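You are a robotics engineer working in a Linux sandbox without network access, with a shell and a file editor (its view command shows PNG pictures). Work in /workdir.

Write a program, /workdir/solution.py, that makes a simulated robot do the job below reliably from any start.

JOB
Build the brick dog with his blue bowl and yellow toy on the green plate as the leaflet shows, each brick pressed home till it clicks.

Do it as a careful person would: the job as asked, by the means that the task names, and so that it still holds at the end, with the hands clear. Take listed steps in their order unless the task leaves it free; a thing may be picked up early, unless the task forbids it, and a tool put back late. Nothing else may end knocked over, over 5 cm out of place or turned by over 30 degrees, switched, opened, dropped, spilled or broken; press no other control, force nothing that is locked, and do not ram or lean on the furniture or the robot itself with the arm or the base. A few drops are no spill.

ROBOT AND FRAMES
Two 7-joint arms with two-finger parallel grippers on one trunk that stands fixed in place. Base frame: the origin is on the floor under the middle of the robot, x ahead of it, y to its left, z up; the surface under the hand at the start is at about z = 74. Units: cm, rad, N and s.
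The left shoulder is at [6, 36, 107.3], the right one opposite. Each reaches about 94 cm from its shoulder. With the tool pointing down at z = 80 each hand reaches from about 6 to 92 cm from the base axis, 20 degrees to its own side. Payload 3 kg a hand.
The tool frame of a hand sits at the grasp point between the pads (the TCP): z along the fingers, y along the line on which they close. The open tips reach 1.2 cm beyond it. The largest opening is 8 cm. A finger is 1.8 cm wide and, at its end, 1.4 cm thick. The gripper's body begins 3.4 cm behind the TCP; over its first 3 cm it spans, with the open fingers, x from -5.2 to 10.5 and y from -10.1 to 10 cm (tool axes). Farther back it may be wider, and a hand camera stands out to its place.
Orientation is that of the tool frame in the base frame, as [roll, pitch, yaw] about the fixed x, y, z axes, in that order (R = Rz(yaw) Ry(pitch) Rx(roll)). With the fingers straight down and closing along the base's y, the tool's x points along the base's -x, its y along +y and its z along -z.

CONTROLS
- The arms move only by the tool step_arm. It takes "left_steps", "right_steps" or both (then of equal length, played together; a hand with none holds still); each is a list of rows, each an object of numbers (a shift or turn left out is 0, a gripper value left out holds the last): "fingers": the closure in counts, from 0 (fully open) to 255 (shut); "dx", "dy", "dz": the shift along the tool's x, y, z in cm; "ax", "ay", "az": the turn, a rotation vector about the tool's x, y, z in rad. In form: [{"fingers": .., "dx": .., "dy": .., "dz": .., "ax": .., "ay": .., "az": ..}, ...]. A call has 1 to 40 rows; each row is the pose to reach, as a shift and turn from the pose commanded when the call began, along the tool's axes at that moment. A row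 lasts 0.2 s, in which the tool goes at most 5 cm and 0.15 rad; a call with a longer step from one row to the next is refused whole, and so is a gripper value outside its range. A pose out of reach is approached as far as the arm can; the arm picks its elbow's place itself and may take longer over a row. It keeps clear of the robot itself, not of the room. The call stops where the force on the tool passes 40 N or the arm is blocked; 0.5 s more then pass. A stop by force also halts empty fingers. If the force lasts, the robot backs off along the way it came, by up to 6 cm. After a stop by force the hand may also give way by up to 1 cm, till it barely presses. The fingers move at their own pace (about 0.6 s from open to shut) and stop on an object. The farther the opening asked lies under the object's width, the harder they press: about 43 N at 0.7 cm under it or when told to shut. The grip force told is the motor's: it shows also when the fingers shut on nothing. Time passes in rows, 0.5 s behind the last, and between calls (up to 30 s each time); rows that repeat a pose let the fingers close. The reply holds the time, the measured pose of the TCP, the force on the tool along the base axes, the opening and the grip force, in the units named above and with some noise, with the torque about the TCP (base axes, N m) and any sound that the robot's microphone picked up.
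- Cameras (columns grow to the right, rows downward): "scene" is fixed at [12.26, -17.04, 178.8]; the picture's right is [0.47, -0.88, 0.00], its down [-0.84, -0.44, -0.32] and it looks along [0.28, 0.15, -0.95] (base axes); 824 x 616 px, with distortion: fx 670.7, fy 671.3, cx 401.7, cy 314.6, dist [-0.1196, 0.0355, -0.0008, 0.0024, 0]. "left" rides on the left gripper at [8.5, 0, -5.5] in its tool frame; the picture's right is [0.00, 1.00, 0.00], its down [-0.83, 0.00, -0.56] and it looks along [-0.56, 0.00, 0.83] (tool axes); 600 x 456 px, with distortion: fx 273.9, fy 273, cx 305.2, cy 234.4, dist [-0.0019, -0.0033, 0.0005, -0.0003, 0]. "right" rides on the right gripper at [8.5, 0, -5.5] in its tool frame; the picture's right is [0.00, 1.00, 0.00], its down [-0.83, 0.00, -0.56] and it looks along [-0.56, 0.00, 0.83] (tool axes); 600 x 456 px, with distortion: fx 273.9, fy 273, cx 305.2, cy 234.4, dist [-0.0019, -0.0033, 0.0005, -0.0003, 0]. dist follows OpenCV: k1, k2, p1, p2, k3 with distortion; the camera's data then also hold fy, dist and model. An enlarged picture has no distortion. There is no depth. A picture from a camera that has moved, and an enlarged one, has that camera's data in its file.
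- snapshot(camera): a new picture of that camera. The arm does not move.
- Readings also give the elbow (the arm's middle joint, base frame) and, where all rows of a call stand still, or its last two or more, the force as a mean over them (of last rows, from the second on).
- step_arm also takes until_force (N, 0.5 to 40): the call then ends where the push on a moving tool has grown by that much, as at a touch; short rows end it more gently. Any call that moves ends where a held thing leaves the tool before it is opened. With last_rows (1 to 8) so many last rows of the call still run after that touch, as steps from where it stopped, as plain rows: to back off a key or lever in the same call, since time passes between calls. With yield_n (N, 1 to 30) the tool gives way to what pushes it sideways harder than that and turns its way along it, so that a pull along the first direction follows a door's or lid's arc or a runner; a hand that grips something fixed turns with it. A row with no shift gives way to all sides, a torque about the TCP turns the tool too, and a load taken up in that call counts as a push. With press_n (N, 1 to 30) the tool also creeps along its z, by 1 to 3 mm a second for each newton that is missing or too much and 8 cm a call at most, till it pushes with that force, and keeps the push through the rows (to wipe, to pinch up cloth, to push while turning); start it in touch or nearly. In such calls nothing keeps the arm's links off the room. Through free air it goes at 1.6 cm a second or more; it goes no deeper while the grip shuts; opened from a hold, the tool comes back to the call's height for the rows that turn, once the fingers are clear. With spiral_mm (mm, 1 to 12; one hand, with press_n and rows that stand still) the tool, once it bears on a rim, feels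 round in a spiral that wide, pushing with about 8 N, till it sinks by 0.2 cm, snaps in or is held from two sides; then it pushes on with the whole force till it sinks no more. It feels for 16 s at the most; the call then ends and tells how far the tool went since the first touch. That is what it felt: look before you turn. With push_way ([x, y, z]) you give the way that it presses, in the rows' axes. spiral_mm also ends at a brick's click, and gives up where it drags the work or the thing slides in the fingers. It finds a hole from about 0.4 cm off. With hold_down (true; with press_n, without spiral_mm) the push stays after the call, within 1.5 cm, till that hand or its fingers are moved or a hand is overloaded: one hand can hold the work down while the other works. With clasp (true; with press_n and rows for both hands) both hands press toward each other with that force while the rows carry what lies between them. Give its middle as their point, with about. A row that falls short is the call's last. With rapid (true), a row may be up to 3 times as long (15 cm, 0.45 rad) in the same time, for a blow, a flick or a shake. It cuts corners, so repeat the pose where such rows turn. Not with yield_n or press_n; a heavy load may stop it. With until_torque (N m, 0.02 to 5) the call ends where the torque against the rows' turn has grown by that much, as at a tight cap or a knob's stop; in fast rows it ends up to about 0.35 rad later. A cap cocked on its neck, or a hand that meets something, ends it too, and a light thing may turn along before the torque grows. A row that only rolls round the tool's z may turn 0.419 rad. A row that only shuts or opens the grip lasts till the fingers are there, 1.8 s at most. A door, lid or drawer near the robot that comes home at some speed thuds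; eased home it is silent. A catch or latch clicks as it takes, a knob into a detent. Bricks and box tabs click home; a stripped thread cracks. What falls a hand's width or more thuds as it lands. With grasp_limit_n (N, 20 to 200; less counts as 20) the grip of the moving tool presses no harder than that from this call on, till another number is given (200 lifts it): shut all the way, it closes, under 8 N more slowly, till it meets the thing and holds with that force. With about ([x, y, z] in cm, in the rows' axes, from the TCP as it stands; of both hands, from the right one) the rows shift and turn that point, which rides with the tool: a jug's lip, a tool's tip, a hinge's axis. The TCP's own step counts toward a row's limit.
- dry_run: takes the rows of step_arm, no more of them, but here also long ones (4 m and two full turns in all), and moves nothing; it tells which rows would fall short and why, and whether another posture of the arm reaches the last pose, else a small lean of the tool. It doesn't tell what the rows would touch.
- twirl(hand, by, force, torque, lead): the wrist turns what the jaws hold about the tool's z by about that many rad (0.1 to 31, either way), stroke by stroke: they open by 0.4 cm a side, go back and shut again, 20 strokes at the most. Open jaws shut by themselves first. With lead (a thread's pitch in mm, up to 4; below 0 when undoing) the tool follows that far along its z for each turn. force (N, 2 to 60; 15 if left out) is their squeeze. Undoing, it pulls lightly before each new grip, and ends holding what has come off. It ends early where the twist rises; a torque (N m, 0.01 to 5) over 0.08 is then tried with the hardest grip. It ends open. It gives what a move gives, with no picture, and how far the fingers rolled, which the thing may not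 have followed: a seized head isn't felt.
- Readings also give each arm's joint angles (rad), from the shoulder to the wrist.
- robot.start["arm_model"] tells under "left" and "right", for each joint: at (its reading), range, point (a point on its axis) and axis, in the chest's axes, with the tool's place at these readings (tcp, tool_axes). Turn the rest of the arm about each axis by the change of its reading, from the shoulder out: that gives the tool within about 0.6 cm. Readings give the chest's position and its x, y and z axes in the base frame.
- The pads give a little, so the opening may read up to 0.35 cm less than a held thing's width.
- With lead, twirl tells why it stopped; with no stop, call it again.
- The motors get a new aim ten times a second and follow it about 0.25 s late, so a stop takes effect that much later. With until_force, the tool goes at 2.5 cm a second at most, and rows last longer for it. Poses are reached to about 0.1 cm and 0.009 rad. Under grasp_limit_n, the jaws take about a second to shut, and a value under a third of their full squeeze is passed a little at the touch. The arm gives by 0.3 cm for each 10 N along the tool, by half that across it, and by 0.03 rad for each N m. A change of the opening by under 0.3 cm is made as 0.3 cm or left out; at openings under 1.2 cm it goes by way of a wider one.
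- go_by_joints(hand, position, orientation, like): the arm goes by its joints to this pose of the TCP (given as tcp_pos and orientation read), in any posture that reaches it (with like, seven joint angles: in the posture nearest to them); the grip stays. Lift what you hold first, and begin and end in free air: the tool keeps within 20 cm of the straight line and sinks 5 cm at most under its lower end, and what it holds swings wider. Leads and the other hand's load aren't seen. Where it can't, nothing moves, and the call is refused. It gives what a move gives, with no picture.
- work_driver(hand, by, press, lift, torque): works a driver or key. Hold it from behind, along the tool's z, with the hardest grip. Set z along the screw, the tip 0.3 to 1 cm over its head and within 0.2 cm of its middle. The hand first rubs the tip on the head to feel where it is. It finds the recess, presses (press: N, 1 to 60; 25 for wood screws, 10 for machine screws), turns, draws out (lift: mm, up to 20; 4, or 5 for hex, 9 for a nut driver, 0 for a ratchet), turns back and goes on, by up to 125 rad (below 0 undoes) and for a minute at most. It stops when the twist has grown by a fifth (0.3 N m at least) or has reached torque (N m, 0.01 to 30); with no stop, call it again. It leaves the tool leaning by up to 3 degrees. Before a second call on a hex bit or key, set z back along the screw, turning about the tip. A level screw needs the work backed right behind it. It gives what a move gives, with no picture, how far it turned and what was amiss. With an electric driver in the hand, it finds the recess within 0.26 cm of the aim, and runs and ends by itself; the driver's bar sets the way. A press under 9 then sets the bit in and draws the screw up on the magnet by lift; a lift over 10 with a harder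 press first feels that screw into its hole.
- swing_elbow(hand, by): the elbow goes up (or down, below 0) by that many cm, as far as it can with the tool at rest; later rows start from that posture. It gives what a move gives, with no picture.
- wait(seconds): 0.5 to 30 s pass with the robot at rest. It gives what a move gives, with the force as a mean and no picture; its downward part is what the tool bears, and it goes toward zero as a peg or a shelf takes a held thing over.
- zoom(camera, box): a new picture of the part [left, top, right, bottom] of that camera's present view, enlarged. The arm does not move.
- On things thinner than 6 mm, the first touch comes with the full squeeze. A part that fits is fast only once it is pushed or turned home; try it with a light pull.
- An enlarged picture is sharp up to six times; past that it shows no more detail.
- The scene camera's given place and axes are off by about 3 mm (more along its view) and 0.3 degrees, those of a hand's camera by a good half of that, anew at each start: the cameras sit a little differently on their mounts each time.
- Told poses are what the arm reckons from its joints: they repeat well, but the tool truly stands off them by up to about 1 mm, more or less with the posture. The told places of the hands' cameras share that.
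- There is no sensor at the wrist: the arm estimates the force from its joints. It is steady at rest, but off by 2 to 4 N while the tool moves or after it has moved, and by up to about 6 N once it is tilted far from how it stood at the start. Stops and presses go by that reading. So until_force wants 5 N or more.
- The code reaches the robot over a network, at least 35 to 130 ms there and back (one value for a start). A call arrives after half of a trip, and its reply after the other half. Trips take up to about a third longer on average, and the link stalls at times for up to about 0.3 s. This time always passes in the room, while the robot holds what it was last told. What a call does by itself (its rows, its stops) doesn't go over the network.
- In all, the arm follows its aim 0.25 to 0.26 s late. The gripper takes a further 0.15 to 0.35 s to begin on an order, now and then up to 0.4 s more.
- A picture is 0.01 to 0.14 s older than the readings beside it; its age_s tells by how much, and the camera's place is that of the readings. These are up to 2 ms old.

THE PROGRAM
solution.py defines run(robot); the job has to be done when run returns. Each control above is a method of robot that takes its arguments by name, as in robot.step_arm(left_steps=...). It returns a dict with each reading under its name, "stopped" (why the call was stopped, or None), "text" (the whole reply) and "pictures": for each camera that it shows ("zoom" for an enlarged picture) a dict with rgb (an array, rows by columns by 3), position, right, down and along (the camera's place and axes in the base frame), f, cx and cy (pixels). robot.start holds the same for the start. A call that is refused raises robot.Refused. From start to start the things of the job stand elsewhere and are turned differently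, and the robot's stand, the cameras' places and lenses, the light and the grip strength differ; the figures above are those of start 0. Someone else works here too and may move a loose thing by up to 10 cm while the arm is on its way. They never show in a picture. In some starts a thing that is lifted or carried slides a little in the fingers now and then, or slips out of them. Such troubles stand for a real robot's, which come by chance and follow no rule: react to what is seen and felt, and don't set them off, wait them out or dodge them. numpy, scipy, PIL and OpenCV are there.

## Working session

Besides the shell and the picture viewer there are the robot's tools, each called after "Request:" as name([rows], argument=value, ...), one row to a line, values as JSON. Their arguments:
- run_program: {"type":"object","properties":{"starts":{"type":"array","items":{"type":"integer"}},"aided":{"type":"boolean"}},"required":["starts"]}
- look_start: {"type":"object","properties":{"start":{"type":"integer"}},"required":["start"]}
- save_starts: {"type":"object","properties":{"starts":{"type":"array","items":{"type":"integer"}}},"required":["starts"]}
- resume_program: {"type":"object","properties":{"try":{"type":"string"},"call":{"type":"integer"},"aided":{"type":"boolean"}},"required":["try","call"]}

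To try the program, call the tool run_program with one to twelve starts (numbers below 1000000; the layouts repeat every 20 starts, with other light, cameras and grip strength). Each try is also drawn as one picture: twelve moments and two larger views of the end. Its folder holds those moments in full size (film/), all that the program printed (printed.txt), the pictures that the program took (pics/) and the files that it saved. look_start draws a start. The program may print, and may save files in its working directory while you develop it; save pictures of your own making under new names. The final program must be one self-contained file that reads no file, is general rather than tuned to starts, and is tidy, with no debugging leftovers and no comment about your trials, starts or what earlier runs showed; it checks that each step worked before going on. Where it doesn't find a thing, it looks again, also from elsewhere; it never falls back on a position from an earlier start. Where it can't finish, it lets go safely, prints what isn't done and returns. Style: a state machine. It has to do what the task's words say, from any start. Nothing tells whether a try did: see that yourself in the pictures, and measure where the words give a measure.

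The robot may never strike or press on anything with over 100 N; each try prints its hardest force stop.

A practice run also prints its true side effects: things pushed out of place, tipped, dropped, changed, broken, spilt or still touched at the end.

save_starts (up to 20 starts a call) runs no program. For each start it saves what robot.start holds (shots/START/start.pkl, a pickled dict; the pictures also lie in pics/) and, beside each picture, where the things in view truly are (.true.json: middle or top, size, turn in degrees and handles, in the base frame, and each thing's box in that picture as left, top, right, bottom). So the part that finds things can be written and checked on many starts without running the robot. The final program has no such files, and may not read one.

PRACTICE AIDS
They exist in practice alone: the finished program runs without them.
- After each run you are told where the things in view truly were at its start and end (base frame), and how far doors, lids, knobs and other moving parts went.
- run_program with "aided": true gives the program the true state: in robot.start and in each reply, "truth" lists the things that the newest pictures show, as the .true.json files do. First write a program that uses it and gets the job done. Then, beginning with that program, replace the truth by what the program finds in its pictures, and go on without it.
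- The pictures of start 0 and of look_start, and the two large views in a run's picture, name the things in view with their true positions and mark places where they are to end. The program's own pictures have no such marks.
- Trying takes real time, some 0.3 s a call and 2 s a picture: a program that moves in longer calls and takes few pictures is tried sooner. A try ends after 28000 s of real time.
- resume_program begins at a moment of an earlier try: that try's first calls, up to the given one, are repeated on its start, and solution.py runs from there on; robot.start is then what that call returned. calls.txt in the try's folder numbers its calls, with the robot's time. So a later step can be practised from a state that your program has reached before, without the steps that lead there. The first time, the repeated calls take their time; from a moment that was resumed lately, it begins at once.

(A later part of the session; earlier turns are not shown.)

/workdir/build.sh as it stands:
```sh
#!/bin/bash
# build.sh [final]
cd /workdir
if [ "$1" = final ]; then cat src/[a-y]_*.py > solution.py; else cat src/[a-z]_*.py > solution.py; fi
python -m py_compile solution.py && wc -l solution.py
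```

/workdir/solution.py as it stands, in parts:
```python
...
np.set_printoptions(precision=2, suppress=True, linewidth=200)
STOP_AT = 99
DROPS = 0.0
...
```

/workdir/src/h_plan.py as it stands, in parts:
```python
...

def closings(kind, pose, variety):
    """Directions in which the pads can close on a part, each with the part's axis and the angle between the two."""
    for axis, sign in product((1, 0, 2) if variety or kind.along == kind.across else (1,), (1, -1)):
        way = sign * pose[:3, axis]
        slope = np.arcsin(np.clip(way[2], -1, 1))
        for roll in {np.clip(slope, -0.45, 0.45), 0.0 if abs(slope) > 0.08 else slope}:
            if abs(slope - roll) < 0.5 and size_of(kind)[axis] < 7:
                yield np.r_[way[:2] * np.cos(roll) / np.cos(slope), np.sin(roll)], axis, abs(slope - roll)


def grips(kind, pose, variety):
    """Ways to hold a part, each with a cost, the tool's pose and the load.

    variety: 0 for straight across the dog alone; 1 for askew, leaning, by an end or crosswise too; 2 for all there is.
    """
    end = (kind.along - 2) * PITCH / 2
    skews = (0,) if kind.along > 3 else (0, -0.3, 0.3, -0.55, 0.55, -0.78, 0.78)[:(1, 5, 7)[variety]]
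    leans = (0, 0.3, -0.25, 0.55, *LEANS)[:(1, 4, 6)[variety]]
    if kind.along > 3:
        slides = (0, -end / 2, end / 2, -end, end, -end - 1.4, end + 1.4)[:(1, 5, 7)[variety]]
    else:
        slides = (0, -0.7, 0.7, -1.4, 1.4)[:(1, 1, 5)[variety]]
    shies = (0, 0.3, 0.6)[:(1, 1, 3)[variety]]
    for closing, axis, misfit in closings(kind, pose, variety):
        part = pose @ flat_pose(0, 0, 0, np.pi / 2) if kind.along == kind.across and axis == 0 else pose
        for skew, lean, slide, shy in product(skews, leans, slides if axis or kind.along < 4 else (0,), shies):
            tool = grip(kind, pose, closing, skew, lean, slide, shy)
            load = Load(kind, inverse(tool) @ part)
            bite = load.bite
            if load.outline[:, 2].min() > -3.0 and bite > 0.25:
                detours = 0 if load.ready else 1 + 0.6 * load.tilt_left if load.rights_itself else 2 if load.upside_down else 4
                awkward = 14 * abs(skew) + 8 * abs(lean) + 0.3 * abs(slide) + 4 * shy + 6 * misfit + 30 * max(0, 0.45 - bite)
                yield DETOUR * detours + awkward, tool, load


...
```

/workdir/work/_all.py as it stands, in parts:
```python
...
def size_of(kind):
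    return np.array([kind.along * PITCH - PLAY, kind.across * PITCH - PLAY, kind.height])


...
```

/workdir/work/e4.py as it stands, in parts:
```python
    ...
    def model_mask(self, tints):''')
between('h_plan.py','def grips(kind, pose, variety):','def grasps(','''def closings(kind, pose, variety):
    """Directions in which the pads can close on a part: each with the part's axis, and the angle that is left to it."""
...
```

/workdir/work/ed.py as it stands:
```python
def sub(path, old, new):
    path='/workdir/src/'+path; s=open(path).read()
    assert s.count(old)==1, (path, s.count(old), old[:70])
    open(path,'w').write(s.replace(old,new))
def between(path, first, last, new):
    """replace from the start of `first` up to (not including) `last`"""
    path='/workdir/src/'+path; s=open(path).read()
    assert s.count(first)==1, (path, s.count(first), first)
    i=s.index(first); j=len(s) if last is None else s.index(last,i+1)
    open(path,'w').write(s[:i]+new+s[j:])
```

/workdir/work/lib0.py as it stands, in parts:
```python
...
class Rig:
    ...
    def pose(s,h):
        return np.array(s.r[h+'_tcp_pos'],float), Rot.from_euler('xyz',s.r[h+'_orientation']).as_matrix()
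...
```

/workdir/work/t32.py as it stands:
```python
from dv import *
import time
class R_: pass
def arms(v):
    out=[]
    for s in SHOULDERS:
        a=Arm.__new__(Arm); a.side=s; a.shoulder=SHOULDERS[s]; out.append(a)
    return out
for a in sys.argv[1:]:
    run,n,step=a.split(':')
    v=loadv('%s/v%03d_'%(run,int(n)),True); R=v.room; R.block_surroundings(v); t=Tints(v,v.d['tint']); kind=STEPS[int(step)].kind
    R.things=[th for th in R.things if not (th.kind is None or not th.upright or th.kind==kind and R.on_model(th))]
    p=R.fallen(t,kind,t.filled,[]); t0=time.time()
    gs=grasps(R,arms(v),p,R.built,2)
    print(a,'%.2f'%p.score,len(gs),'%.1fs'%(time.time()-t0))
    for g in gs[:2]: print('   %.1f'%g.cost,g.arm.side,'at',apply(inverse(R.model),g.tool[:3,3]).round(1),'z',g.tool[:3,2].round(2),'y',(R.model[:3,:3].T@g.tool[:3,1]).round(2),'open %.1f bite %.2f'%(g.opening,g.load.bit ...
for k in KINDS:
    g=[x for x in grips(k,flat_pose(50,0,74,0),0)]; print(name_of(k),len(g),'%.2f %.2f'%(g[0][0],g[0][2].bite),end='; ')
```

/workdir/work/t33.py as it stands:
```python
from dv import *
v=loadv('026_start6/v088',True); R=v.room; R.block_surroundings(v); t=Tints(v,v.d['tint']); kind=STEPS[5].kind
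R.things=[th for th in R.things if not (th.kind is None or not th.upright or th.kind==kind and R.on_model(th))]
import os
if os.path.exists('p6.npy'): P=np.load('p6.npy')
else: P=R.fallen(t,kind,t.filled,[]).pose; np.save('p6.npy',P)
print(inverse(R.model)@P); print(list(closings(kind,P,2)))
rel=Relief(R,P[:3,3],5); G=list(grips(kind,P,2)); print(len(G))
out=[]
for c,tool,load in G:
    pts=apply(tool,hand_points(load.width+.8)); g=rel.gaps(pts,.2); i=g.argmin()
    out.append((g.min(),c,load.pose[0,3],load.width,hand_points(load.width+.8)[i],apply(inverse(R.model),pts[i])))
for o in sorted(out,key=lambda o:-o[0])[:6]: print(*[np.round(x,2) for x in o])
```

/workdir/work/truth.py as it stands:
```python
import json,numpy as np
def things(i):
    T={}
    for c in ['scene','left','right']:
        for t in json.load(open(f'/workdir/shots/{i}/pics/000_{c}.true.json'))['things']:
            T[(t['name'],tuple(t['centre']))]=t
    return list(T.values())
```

View /workdir/work/m0.png

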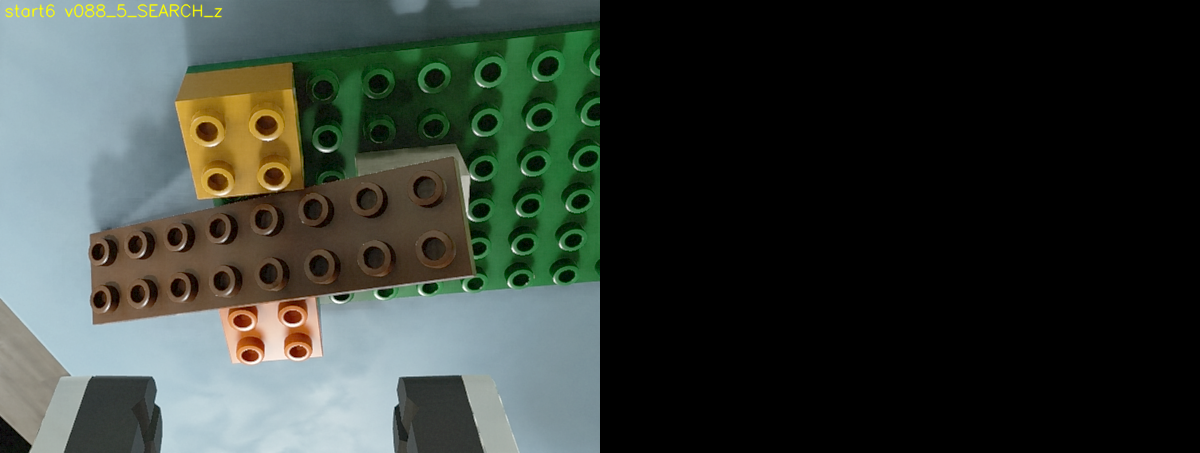

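```bash
cd /workdir/work && cat > e5.py <<'EOF'
from ed import *
between('h_plan.py','def closings(','def grips(','''def closings(kind, pose, variety):
    """Directions in which the pads can close on a part, each with the part's axis and the angle between the two."""
    for axis in (1, 0, 2) if variety or kind.along == kind.across else (1,):
        way = pose[:3, axis]
        steeper = max(np.delete(pose[:3, :3], axis, 1).T, key=lambda other: abs(other[2]))
        steeper = steeper * np.sign(steeper[2])
        for rise in {np.clip(way[2], -0.43, 0.43), 0.0 if abs(way[2]) > 0.08 else way[2]}:
            misfit = np.arcsin(rise / np.hypot(way[2], steeper[2])) - np.arctan2(way[2], steeper[2])
            if abs(misfit) < 0.5 and size_of(kind)[axis] < 7:
                for sign in (1, -1):
                    yield sign * (np.cos(misfit) * way + np.sin(misfit) * steeper), axis, abs(misfit)


''')
sub('h_plan.py','shies = (0, 0.3, 0.6)[:(1, 1, 3)[variety]]','shies = (0, 0.3, 0.6, -0.5)[:(1, 1, 4)[variety]]')
sub('h_plan.py','+ 4 * shy +','+ 4 * abs(shy) +')
EOF
python e5.py && python t33.py ; history | tail -3; ls -t ../runs | head -20
```

```text
[[-0.926  0.02   0.378  7.987]
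 [-0.283 -0.7   -0.656  0.457]
 [ 0.251 -0.714  0.653  2.755]
 [ 0.     0.     0.     1.   ]]
[(array([ 0.095,  0.898, -0.43 ]), 1, np.float64(0.3684341300433604)), (array([-0.095, -0.898,  0.43 ]), 1, np.float64(0.3684341300433604)), (array([-0.127,  0.894,  0.43 ]), 2, np.float64(0.281842353567023)), (array([ 0.127, -0.894, -0.43 ]), 2, np.float64(0.281842353567023))]
129
1.31 25.39 6.18 3.16 [0.9  3.38 1.2 ] [ 3.53 -4.12  2.48]
1.2 17.54 4.53 3.16 [-2.4 10.3 -3.4] [  3.22 -12.51   3.61]
1.2 17.54 -4.53 3.16 [  2.4 -10.3  -3.4] [  3.22 -12.51   3.61]
1.1 18.28 5.87 3.16 [-2.4 10.3 -3.4] [  1.89 -12.69   3.51]
1.1 18.28 -5.87 3.16 [  1.03 -10.3   -3.4 ] [  3.24 -12.46   3.51]
0.99 20.28 6.19 3.16 [0.9  3.38 1.2 ] [ 3.48 -3.98  2.16]
028_start8
027_start8
026_start10
026_start8
026_start11
026_start13
026_start1
026_start3
026_start6
026_start16
025_start0
024_start0
023_start19
022_start5
021_start8
020_start5
019_start11
018_start11
017_start11
016_start11
```

```bash
cd /workdir/work && for s in 1 16 8 11 3; do echo start$s; grep -B1 -E "fallen\?.*'0\.[789]" ../runs/026_start$s/log.txt | grep pic | awk '{print $NF}' | tail -2; done; python t32.py 026_start6:88:5; cat t15.py
```

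```text
start1
v038_0_APPROACH_z
v073_2_APPROACH_z
start16
v159_4_SEARCH_z
v190_4_SEARCH_z
start8
v218_14_APPROACH_z
v230_14_APPROACH_z
start11
v253_16_APPROACH_z
start3
v057_2_APPROACH_z
026_start6:88:5 0.81 8 0.1s
   18.0 left at [ 3.7 -1.5  5. ] z [-0.05 -0.43 -0.9 ] y [-0.16  0.89  0.43] open 4.8 bite 0.39 [-4.5  0.1  2.5]
   18.0 right at [ 3.7 -1.5  5. ] z [-0.05 -0.43 -0.9 ] y [-0.16  0.89  0.43] open 4.8 bite 0.39 [-4.5  0.1  2.5]
white 2x2 brick 4 0.00 1.20; yellow 2x2 brick 4 0.00 1.20; blue 2x2 brick 4 0.00 1.20; orange 2x2 plate 4 0.00 0.50; brown 2x8 plate 2 0.00 0.50; brown 2x4 brick 2 0.00 1.20; brown 2x2 brick 4 0.00 1.20; black 2x2 plate 4 0.00 0.50; red 2x2 plate 4 0.00 0.50; brown 1x2 brick 2 0.00 1.20; beige 2x3 brick 2 0.00 1.20; white 1x2 plate 2 0.00 0.50; black 1x2 plate 2 0.00 0.50; black 1x2 brick 2 0.00 1.20; from dv import *
from truth import things
import sys
def tk(t):
    n=t['name']; s=sorted(t['size'][:2]); return (n.split()[0],round(s[0]/1.6),round(s[1]/1.6),t['size'][2]>1.5)
def kk(k): return (k.colour,min(k.along,k.across),max(k.along,k.across),k.height>1)
bad=[];n=0;sc_=[]
runs=sys.argv[1:] or ['010_start1','010_start7','010_start12']
for run in runs:
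  T=[t for t in things(int(run.split('start')[1])%20) if t['size'][2]<3 and t['size'][0]<15]
  for f in sorted(glob.glob(f'/workdir/runs/{run}/v*.pkl')):
    if not any(s in f for s in ('APPROACH','SEARCH','SURVEY_z')): continue
    if int(f.split('/')[-1][1:4])>235: continue
    v=loadv(run+'/'+f.split('/')[-1][:4],True); R=v.room
    if R.model is None: continue
    R.block_surroundings(v); t=Tints(v,v.d['tint']); R.things=[]
    if '_z' not in f: continue
    for th in R.read(t,np.ones(t.filled.shape,bool)):
        m=v.silhouette(th.outline)>0
        if th.kind is None and not v.shows_whole(m): continue
        near=[q for q in T if np.hypot(*(np.array(q['centre'][:2])-th.centre[:2]))<1.2]; n+=1
        if th.kind: sc_.append(th.score)
        if th.kind is None or not th.upright or near and tk(near[0])!=kk(th.kind):
            print(v.name,th.kind and name_of(th.kind),'%.2f'%th.score,th.upright,th.centre[:2].round(0),near and near[0]['name'],'sc %.0f'%v.scale_at(th.centre))
            x,y=v.project(th.centre).astype(int); r=int(4*v.scale_at(th.centre))
            im=cv2.getRectSubPix(draw(v,[]),(2*r,2*r),(int(x),int(y))); im=cv2.resize(im,(200,200)); cv2.putText(im,v.name[5:15],(2,12),0,.45,(0,255,255)); bad.append(im)
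print(n,len(bad),np.percentile(sc_,[0,5,50]))
if bad: mont(bad,8,'m0.png',1)
```

```bash
cd /workdir/work && python t32.py 026_start16:159:4 026_start16:190:4 026_start8:218:14 026_start8:230:14 026_start11:253:16 026_start3:57:2 2>&1 | grep -v "^white 2x2" ; time timeout 560 python t15.py 016_start5 016_start10 016_start18 | tail -20
```

```text
026_start16:159:4 0.91 8 2.4s
   27.6 right at [7.6 1.3 3.1] z [-0.02  0.03 -1.  ] y [-0.8   0.6   0.04] open 5.9 bite 0.45 [ 1.  -0.6  1.3]
   28.3 right at [7.6 1.3 3.1] z [-0.02  0.03 -1.  ] y [ 0.8  -0.6  -0.04] open 5.9 bite 0.45 [-1.   0.6  1.3]
026_start16:190:4 0.90 0 2.4s
026_start8:218:14 0.74 8 0.8s
   17.4 left at [-4.2 -0.5  7.7] z [ 0.  0. -1.] y [-0.31  0.95  0.  ] open 4.8 bite 0.32 [0.4 0.  1.8]
   18.1 left at [-3.6 -0.4  7.7] z [ 0.  0. -1.] y [-0.31  0.95  0.  ] open 4.8 bite 0.26 [1.  0.  1.9]
026_start8:230:14 0.75 8 0.6s
   12.2 left at [-4.1 -0.2  7.4] z [ 0.  0. -1.] y [-0.28  0.96  0.  ] open 4.8 bite 0.62 [0.4 0.  1.5]
   12.9 right at [-4.1 -0.2  7.4] z [ 0.  0. -1.] y [ 0.28 -0.96 -0.  ] open 4.8 bite 0.62 [-0.4  0.   1.5]
026_start11:253:16 0.84 8 1.6s
   19.7 left at [-1.1  5.8  3. ] z [ 0.42 -0.58 -0.7 ] y [-0.89 -0.47 -0.  ] open 3.2 bite 0.45 [0.3 0.  3.2]
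   19.7 right at [-1.1  5.8  3. ] z [ 0.42 -0.58 -0.7 ] y [-0.89 -0.47 -0.  ] open 3.2 bite 0.45 [0.3 0.  3.2]
026_start3:57:2 0.94 8 0.5s
   0.0 right at [-0.6  2.4  2.9] z [-0.  0. -1.] y [-0.41 -0.91  0.  ] open 4.8 bite 1.19 [-0.  -0.   1.9]
   0.0 left at [-0.6  2.4  2.9] z [-0.  0. -1.] y [ 0.41  0.91 -0.  ] open 4.8 bite 1.19 [0.  0.  1.9]
start5 v009_0_SURVEY_z orange 2x2 plate 0.65 True [47. 24.] brown two-by-two brick sc 31
start5 v014_0_SURVEY_z orange 2x2 plate 0.72 True [47. 24.] brown two-by-two brick sc 31
start10 v014_0_SURVEY_z white 2x2 brick 0.68 True [38. 18.] beige two-by-three brick sc 36
start10 v023_0_SURVEY_z white 2x2 brick 0.69 True [38. 18.] beige two-by-three brick sc 36
start18 v012_0_SURVEY_z yellow 2x2 brick 0.67 True [43.  6.] beige two-by-three brick sc 33
241 5 [0.634 0.702 0.88 ]
real	2m12.386s
user	2m11.550s
sys	0m0.649s
```

```bash
cd /workdir && cat src/d_find.py
```

```text
# ---------------------------------------------------------------- colours

# Each colour against the table's, in logarithms: red over green, blue over green, brightness. A colour is given
# as it looks in full light, in the shade and with a sheen on it.
COLOURS = {
    "white": [(0.21, -0.13, 0.4), (0.21, -0.13, -0.3)],
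    "black": [(0.21, -0.11, -2.3), (0.12, -0.06, -1.4)],
    "beige": [(0.3, -0.38, 0.3), (0.36, -0.52, -0.5)],
    "yellow": [(0.55, -1.4, -0.2), (0.68, -1.75, -1.0), (0.45, -0.9, 0.1)],
    "orange": [(0.95, -1.15, -0.35), (1.25, -1.35, -1.0), (0.7, -0.7, 0.05)],
    "brown": [(0.8, -0.65, -1.1), (0.68, -0.42, -1.9), (0.5, -0.33, -0.85)],
    "red": [(2.05, -0.23, -1.2), (1.4, -0.2, -1.7), (1.2, -0.18, -0.5)],
    "blue": [(-0.7, 0.78, -0.9), (-0.35, 0.8, -1.7), (-0.3, 0.4, -0.4)],
    "green": [(-1.05, -0.95, -1.0), (-0.6, -0.65, -1.8), (-0.35, -0.4, -0.4)],
}
COLOUR_NAMES = list(COLOURS)
COLOUR_WEIGHTS = np.float32([1.0, 1.0, 0.22])


def colour_distances(tints):
    """For each tint, how far it lies from each of the colours."""
    return np.stack([np.min([np.square((tints - np.float32(look)) * COLOUR_WEIGHTS).sum(-1) for look in looks], 0)
                     for looks in COLOURS.values()], -1) ** 0.5


class Tints:
    """A view's pixels against the table's colour: which show bare table, and the colours of the others."""

    def __init__(self, view, table_tint=None):
        self.view = view
        tone = np.log(view.smooth + 8)
        self.steepness = cv2.morphologyEx(tone, cv2.MORPH_GRADIENT, np.ones((5, 5), np.uint8)).max(-1)
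        tints = np.dstack([tone[..., 0] - tone[..., 1], tone[..., 2] - tone[..., 1], tone.mean(-1)])
        red, blue, light = np.moveaxis(tints, -1, 0)
        likely = (view.blocked == 0) & (light > 3.9) & (blue - red > 0.11) & (blue - red < 0.7) & (blue > -0.08)
        if table_tint is not None:
            likely &= np.hypot(red - table_tint[0], blue - table_tint[1]) < 0.1
        if likely.mean() > 0.02:
            table_tint = np.median(tints[likely], 0)
        self.table_tint = (-0.2, 0.08, 4.9) if table_tint is None else table_tint
        tints -= np.float32(self.table_tint)
        apart = np.hypot(red, blue)
        light -= self._smoothed(light, (apart < 0.07) & (light > -1.2) & (view.blocked == 0))
        self.tints = tints
        shadow = (light < -0.15) & (light > -1.0) & (apart < 0.11 - 0.14 * light)
        self.shady = (light < -0.5) & (light > -1.7) & (apart < 0.3)
        self.bare = ((apart < 0.115) & (light > -1.0) | shadow) & (view.blocked == 0)
        self.filled = cv2.morphologyEx((~self.bare & (view.blocked == 0)).astype(np.uint8), cv2.MORPH_OPEN,
                                       np.ones((3, 3), np.uint8)) > 0
        self.labels = np.full(view.blocked.shape, -1, np.int8)
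        self.labels[self.filled] = colour_distances(tints[self.filled]).argmin(-1)

    @staticmethod
    def _smoothed(values, known):
        small = [cv2.resize(np.float32(layer), None, fx=0.125, fy=0.125, interpolation=cv2.INTER_AREA)
                 for layer in (values * known, known)]
        total, weight = (cv2.GaussianBlur(layer, (0, 0), 3) + 0.02 * cv2.GaussianBlur(layer, (0, 0), 12)
                         for layer in small)
        return cv2.resize(total / (weight + 1e-4), values.shape[::-1])

    def of(self, colour):
        return self.labels == COLOUR_NAMES.index(colour)

    def blobs(self, wanted, least=1.5):
        """The thick patches of so many cm^2 within a mask that are no bare table, each with its pixels to a cm."""
        size = int(0.5 * self.view.scale_at(self.view.on_level(self.view.size / 2, TABLE + 1))) | 1
        joined = cv2.morphologyEx(np.uint8(self.filled & wanted), cv2.MORPH_CLOSE, np.ones((size, size), np.uint8))
        for rough, scale in self._patches(joined * wanted, least):
            for patch, scale in self._patches(thick_part(filled_in(rough), 0.4 * least ** 0.5 * scale + 0.5), least):
                if self.sharpness(patch) > 0.3 and self.of("green")[patch].mean() < 0.5:
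                    yield patch, scale

    def _patches(self, mask, least):
        count, labels, stats, middles = cv2.connectedComponentsWithStats(np.uint8(mask), connectivity=4)
        for index in range(1, count):
            scale = self.view.scale_at(self.view.on_level(middles[index], TABLE + 1))
            if stats[index, cv2.CC_STAT_AREA] > least * scale ** 2:
                yield labels == index, scale

    def sharpness(self, patch):
        """How abruptly the patch ends. Glare on the table fades out, a part does not."""
        rim = patch & (cv2.erode(np.uint8(patch), np.ones((3, 3), np.uint8)) == 0)
        rim &= cv2.dilate(self.view.blocked, np.ones((7, 7), np.uint8)) == 0
        return np.percentile(self.steepness[rim], 80) if rim.any() else 0.0

    def colour_cost(self, colour, mask):
        """How far the mask is from showing that colour. Glare whitens any part, so it takes more to pass as white."""
        misses = colour_distances(self.tints[mask])
        index = COLOUR_NAMES.index(colour)
        return float(np.percentile(misses[:, index] - 0.7 * misses.min(1), 70 if colour == "white" else 35))


def filled_in(mask):
    contours, _ = cv2.findContours(mask.astype(np.uint8), cv2.RETR_EXTERNAL, cv2.CHAIN_APPROX_SIMPLE)
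    return cv2.drawContours(np.zeros(mask.shape, np.uint8), contours, -1, 1, cv2.FILLED) > 0


def thick_part(mask, radius):
    """The mask without what is too thin for a disc of that radius."""
    core = distance_transform_edt(np.pad(mask, 1))[1:-1, 1:-1] > radius
    return mask & (distance_transform_edt(~core) < 2 * radius) if core.any() else core


def pixels_of(mask):
    return np.argwhere(mask)[:, ::-1].astype(float)


def hull_of(mask):
    return cv2.convexHull(cv2.findNonZero(np.uint8(mask)))[:, 0].astype(float)


# ---------------------------------------------------------------- loose parts

GRID = 0.1
# The scores from which a part counts as recognised, as surely so, and as surely so even though it lies tilted.
LIKELY, SURE, CERTAIN = 0.5, 0.62, 0.7


class Thing:
    """Something that lies about: a part of a known kind, or, with no kind, a lump to keep clear of."""

    def __init__(self, kind, pose, outline, score=0.0):
        self.kind, self.pose, self.outline, self.score = kind, pose, outline, score
        self.inspected = False

    @property
    def centre(self):
        return (self.outline.min(0) + self.outline.max(0)) / 2

    @property
    def upright(self):
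        """Whether it is a part that stands on the table with its studs up."""
        return self.kind is not None and self.pose[2, 2] > 0.997 and self.pose[2, 3] < TABLE + 0.45

    @property
    def placed(self):
        """Whether its pose is known well enough to reach for it."""
        return self.kind is not None and self.score > (LIKELY if self.upright else CERTAIN)


def part_at(kind, pose, score=1.0):
    return Thing(kind, pose, apply(pose, part_shape(kind).outline), score)


def rests_of(kind, step=np.pi / 2):
    """The part's tilts about each of its axes in such steps, upright first, each set on the level through the origin."""
    angles = np.arange(step, np.pi - 0.01, step)
    turns = [pose_of(), pose_of(turn=(np.pi, 0, 0))] + [pose_of(turn=(angle, 0, 0)) for angle in angles]
    if kind.along != kind.across:
        turns += [pose_of(turn=(0, angle, 0)) for angle in angles]
    turns += [pose_of(turn=(np.pi / 2, 0, 0)) @ flat_pose(0, 0, 0, angle)
              for angle in angles[angles < (np.pi / 4 if kind.along == kind.across else np.pi / 2 - 0.01)]]
    for turn in turns:
        points = apply(turn, np.r_[part_shape(kind).outline, [[0, 0, 0]]])
        low, high = points.min(0), points.max(0)
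        yield shifted(turn, (-(low[0] + high[0]) / 2, -(low[1] + high[1]) / 2, -low[2]))


def doubled(ways):
    """Directions with their angles doubled, so that opposite ones agree, and their lengths squared."""
    return np.stack([ways[..., 0] ** 2 - ways[..., 1] ** 2, 2 * ways[..., 0] * ways[..., 1]], -1)


def shares_of(places):
    """Weights under which edges that are seen end-on or behind each other count no more than their length."""
    return 1 / KDTree(places).query_ball_point(places, 0.11, return_length=True)


def edge_field(view, mask, level):
    """The edges round the mask as if they lay on a level plane: a grid of their directions, and its first corner."""
    foot = view.on_level(hull_of(mask), level)[:, :2]
    origin = foot.min(0) - 1.5
    cells = np.moveaxis(np.indices(np.int32(np.minimum(np.ptp(foot, axis=0) + 3, 30) / GRID)), 0, -1)
    pixels = view.project(np.dstack([origin + cells * GRID, np.full(cells.shape[:2], level)]))
    blur = 0.5 * GRID * view.scale_at(np.r_[foot.mean(0), level])
    tone = np.log(view.sample(cv2.GaussianBlur(view.smooth, (0, 0), blur), pixels) + 25)
    field = doubled(np.stack(np.gradient(tone, axis=(0, 1)), -1)).mean(2)
    near = cv2.dilate(view.sample(np.uint8(mask), pixels), np.ones((7, 7), np.uint8)) * view.shows(pixels)
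    return np.float32(field / (np.linalg.norm(field, axis=-1, keepdims=True) + 0.03 ** 2) * near[..., None]), origin


def sweep(view, mask, kind, rest, floor=TABLE):
    """Slides the part over the mask in every turn. Gives how well its edges meet those seen at best, and its pose."""
    shape = part_shape(kind)
    level = floor + apply(rest, shape.outline)[:, 2].max() - 0.2
    field, origin = edge_field(view, mask, level)
    middle = origin + np.array(field.shape[:2]) * GRID / 2
    period = 2 * np.pi if abs(rest[2, 2]) < 0.999 else np.pi / 2 if kind.along == kind.across else np.pi
    best, best_pose = 0.1, None
    for yaw in np.arange(0, period, 0.4 / np.linalg.norm(size_of(kind))):
        pose = flat_pose(*middle, floor, yaw) @ rest
        seen = ~shape.hides(shape.points, apply(inverse(pose), view.eye))
        places, ahead = (view.on_level(view.project(apply(pose, points[seen])), level)[:, :2]
                         for points in (shape.points, shape.points + 0.01 * shape.tangents))
        ways = (ahead - places) / np.maximum(np.linalg.norm(ahead - places, axis=1, keepdims=True), 1e-9)
        cells = np.int32(np.round((places - places.min(0)) / GRID))
        if (cells.max(0) < field.shape[:2]).all():
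            template = np.zeros((*(cells.max(0) + 1), 2), np.float32)
            shares = shares_of(places)
            np.add.at(template, tuple(cells.T), -doubled(ways) * shares[:, None] / (shares.sum() + 15))
            _, match, _, corner = cv2.minMaxLoc(cv2.matchTemplate(field, template, cv2.TM_CCORR))
            if match > best:
                best, best_pose = match, shifted(pose, (*(origin + np.array(corner[::-1]) * GRID - places.min(0)), 0))
    return best, best_pose


def appraise(tints, mask, kind, pose, whole=True):
    """The part in that pose, with a score for its edges, its colour and how much of the mask it covers."""
    view, part = tints.view, part_at(kind, pose, 0.0)
    edges = Edges(view, part_shape(kind), pose)
    if whole or not any(other.colour == kind.colour and other.along > kind.along for other in KINDS):
        shown = view.shows(view.project(part.outline)).mean() > 0.6
    else:
        shown = view.shows(view.project(part.outline[:, None] + 0.7 * circle(4))).mean() > 0.97
    if len(edges.points) > 20 and shown:
        own = (view.silhouette(part.outline) > 0) & (view.blocked == 0)
        around = view.silhouette(part.outline, int(PITCH * edges.scale)) > 0
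        agreement, shares = edges.agreement(pose), shares_of(edges.project(pose)[0] / edges.scale)
        if 0.2 < edges.is_detail.mean() < 1:
            plain = min(np.average(agreement, weights=shares * ~edges.is_detail),
                        np.average(agreement, weights=shares * edges.is_detail) + 0.2)
        else:
            plain = np.average(agreement, weights=shares) - 0.1
        alike = (mask & ~own & tints.of(kind.colour) & ~tints.shady).sum()
        spill = (1 if whole else 3) * alike + 0.3 * (mask & around & ~own).sum()
        covered = (own.sum() - 0.5 * (own & ~mask).sum()) / (own.sum() + spill)
        part.score = 0.7 * plain * min(1, 0.4 + 0.75 * edges.uncovered) + 0.3 * covered - tints.colour_cost(kind.colour, own)
    return part


def best_of(parts, least):
    return max((part for part in parts if part.score > least), key=lambda part: part.score, default=None)


def flipped(kind, pose):
    """The part in the same place with its studs the other way."""
    return pose @ pose_of((0, 0, kind.height), (np.pi, 0, 0))


def recognise(tints, mask, whole):
    """The part on the table that best explains the mask or a piece of it, or None. Unless whole, the mask is cut off."""
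    view = tints.view
    scale = view.scale_at(view.on_level(hull_of(mask).mean(0), TABLE + 1))
    areas = (colour_distances(tints.tints[mask]) < 0.3).sum(0) / scale ** 2
    kinds = [kind for kind in KINDS if areas[COLOUR_NAMES.index(kind.colour)] > 0.25 * kind.along * kind.across]
    parts = []
    for rests in (slice(0, 1), slice(1, None)):
        for kind, rest in ((kind, rest) for kind in kinds for rest in list(rests_of(kind))[rests]):
            _, guess = sweep(view, mask, kind, rest)
            for pose in [] if guess is None else [guess] if abs(guess[2, 2]) > 0.5 else [guess, flipped(kind, guess)]:
                upward = np.abs(pose[2, :3])
                fit = fit_edges([view], part_shape(kind), pose, np.r_[0.4 - 0.3 * upward, 0.004 + 0.15 * upward], 0.15)
                if abs(fit.pose[2, 3] - pose[2, 3]) < 0.5:
                    parts.append(appraise(tints, mask, kind, fit.pose, whole))
        if best_of(parts, SURE) or not whole:
            break
    return best_of(parts, LIKELY if whole else SURE)


def near_misses(kind, pose):
    """Poses that the edges of a part in this one are easily mistaken for."""
    middle = pose_of((0, 0, kind.height / 2))
    turned = [pose @ middle @ pose_of(turn=turn) @ inverse(middle) for turn in np.r_[0.4 * np.eye(3), -0.4 * np.eye(3)]]
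    return [flipped(kind, pose), *turned, *(pose @ pose_of((shift, 0, 0)) for shift in (-PITCH, PITCH) if kind.along > 2)]


def recognise_fallen(tints, mask, kind, floors, guesses, doubt):
    """The part of that kind that best explains the mask, lying anyhow at about one of these heights or as guessed.

    doubt gives what is to be taken off the score of a part for the place that it is in.
    """
    def fitted(pose):
        for reach in (0.25, 0.1):
            pose = fit_edges([tints.view], part_shape(kind), pose, np.repeat((0.6, 0.2), 3), reach).pose
        part = appraise(tints, mask, kind, pose)
        part.score -= doubt(part)
        return part

    swept = [sweep(tints.view, mask, kind, rest, floor) for floor in floors for rest in rests_of(kind, np.pi / 10)]
    swept = [pose for _, pose in sorted(swept, key=lambda guess: -guess[0])[:12] if pose is not None]
    parts, tried = [fitted(pose) for pose in (*guesses, *swept, *(flipped(kind, pose) for pose in swept))], []
    for _ in range(5):
        fresh = [part for part in parts if all(np.abs(offset(part.pose, pose)).max() > 0.15 for pose in tried)]
        if not best_of(fresh, 0.25) or best_of(parts, 0.85):
            break
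        tried.append(best_of(fresh, 0.25).pose)
        parts += [fitted(pose) for pose in near_misses(kind, tried[-1])]
    return best_of(parts, LIKELY)


def lump_of(view, mask):
    """Room enough for whatever the mask shows, if it is no higher than a brick."""
    foot = view.on_level(hull_of(mask), TABLE + 0.6)[:, :2]
    outline = np.concatenate([np.c_[foot, np.full(len(foot), z)] for z in (TABLE, TABLE + BRICK + STUD_HEIGHT)])
    return Thing(None, flat_pose(*foot.mean(0), TABLE, 0), outline)


# ---------------------------------------------------------------- the table and the leaflet

class Plan:
    """What the views show of the table's top, on a grid in the base frame."""

    CELL, ORIGIN, SIZE = 0.25, np.array([10.0, -105.0]), (440, 800)

    def __init__(self, all_tints):
        cells = np.dstack(np.meshgrid(*(np.arange(n) for n in self.SIZE), indexing="ij"))
        self.places = np.dstack([self.ORIGIN + cells * self.CELL, np.full(self.SIZE, TABLE)])
        self.bare, self.white = np.zeros(self.SIZE, bool), np.zeros(self.SIZE, bool)
        for tints in all_tints:
            pixels = tints.view.project(self.places)
            seen = tints.view.shows(pixels)
            self.bare |= seen & (tints.view.sample(np.float32(tints.bare), pixels) > 0.5)
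            self.white |= seen & (tints.view.sample(np.float32(tints.of("white")), pixels) > 0.5)
        self.bare = largest_patch(cv2.morphologyEx(np.uint8(self.bare), cv2.MORPH_OPEN, np.ones((5, 5), np.uint8)))

    def table(self):
        """The outline of the table."""
        return cv2.convexHull(np.float32(self.places[self.bare][:, :2]))[:, 0]

    def leaflet(self):
        """The pose of the middle of the leaflet's lower edge, with x pointing behind it, or None."""
        inside = np.zeros(self.SIZE, np.uint8)
        cv2.fillConvexPoly(inside, np.int32((self.table() - self.ORIGIN) / self.CELL)[:, ::-1], 1)
        inside = cv2.erode(inside, np.ones((21, 21), np.uint8)) > 0
        paper = largest_patch(self.white & ~self.bare & inside)
        rim = self.places[paper & (cv2.dilate(np.uint8(self.bare), np.ones((3, 3), np.uint8)) > 0)][:, :2]
        if len(rim) < 60:
            return None
        best = (0,)
        for yaw in np.radians(np.arange(-55, 55, 0.5)):
            depth = rim @ [np.cos(yaw), np.sin(yaw)]
            counts = np.convolve(np.bincount(np.int32((depth - depth.min()) / 0.25)), np.ones(3), "same")
            best = max(best, (counts.max(), yaw, depth.min() + (counts.argmax() + 0.5) * 0.25))
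        _, yaw, depth = best
        back, side = np.array([np.cos(yaw), np.sin(yaw)]), np.array([-np.sin(yaw), np.cos(yaw)])
        along = rim[np.abs(rim @ back - depth) < 0.8] @ side
        if np.ptp(along) < 25:
            return None
        return flat_pose(*(back * (depth - 0.6) + side * (along.min() + along.max()) / 2), TABLE, yaw)


def largest_patch(mask):
    count, labels, stats, _ = cv2.connectedComponentsWithStats(np.uint8(mask))
    return labels == 1 + stats[1:, cv2.CC_STAT_AREA].argmax() if count > 1 else np.zeros(mask.shape, bool)


LEAFLET_SLOPE = 26.6 / 13.2
LEAFLET = np.array([[x, y, z] for x, z in ((0, 0), (13.2, 26.6), (19.5, 26.6), (19.5, 0)) for y in (-21.2, 21.2)])
```

```bash
cd /workdir && ./build.sh && sed -i 's/^STOP_AT = 99/STOP_AT = 1/' solution.py && rm -rf work/src_030 && cp -r src work/src_030
```

```text
2278 solution.py
```

Request:
run_program(starts=[8])

```text
start 8: the program ran to its end; ended at 65 s after 67 calls; force stops 0; side effects: none; picture: runs/029_start8/film.png
truly, at the start (base frame, cm): green base plate middle [42.0, -13.4, 74.5], turned -92.0 degrees; white two-by-two brick middle [44.8, -37.4, 75.2], turned -160.0 degrees; white two-by-two brick middle [59.6, -38.6, 75.2], turned 132.0 degrees; blue two-by-two brick middle [32.3, -55.9, 75.2], turned 26.0 degrees; yellow two-by-two brick middle [52.3, -5.8, 75.2], turned -98.0 degrees; brown two-by-eight building plate middle [56.2, -22.1, 74.5], turned 114.0 degrees; orange two-by-two building plate middle [51.6, 11.2, 74.5], turned 62.0 degrees; brown two-by-four brick middle [30.6, -20.2, 75.2], turned 48.0 degrees; white two-by-two brick middle [33.8, -32.7, 75.2], turned 15.0 degrees; brown two-by-two brick middle [34.5, 1.9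, 75.2], turned -164.0 degrees; black two-by-two building plate middle [34.5, 30.0, 74.5], turned -118.0 degrees; red two-by-two building plate middle [52.2, -49.6, 74.5], turned -32.0 degrees; brown one-by-two brick middle [54.5, 3.7, 75.2], turned 171.0 degrees; beige two-by-three brick middle [38.5, 14.2, 75.2], turned 82.0 degrees; white one-by-two building plate middle [46.2, -47.5, 74.5], turned 176.0 degrees; black one-by-two building plate middle [30.9, 14.3, 74.5], turned -38.0 degrees
truly, at the end (base frame, cm): green base plate middle [42.1, -13.4, 74.5], turned -92.0 degrees; white two-by-two brick middle [41.9, -19.8, 75.8], turned -92.0 degrees; white two-by-two brick middle [59.6, -38.6, 75.2], turned 132.0 degrees; blue two-by-two brick middle [32.3, -55.9, 75.2], turned 26.0 degrees; yellow two-by-two brick middle [52.3, -5.8, 75.2], turned -98.0 degrees; brown two-by-eight building plate middle [56.2, -22.1, 74.5], turned 114.0 degrees; orange two-by-two building plate middle [51.6, 11.2, 74.5], turned 62.0 degrees; brown two-by-four brick middle [30.6, -20.2, 75.2], turned 48.0 degrees; white two-by-two brick middle [33.8, -32.7, 75.2], turned 15.0 degrees; brown two-by-two brick middle [34.5, 1.9, 75.2], turned -164.0 degrees; black two-by-two building plate middle [34.5, 30.0, 74.5], turned -118.0 degrees; red two-by-two building plate middle [52.2, -49.6, 74.5], turned -32.0 degrees; brown one-by-two brick middle [54.5, 3.7, 75.2], turned 171.0 degrees; beige two-by-three brick middle [38.5, 14.2, 75.2], turned 82.0 degrees; white one-by-two building plate middle [46.2, -47.5, 74.5], turned 176.0 degrees; black one-by-two building plate middle [30.9, 14.3, 74.5], turned -38.0 degrees
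```

```bash
cd /workdir && ./build.sh && grep -n "^STOP_AT\|^DROPS" solution.py
```

```text
2278 solution.py
2189:STOP_AT = 99
2190:DROPS = 0.0
```

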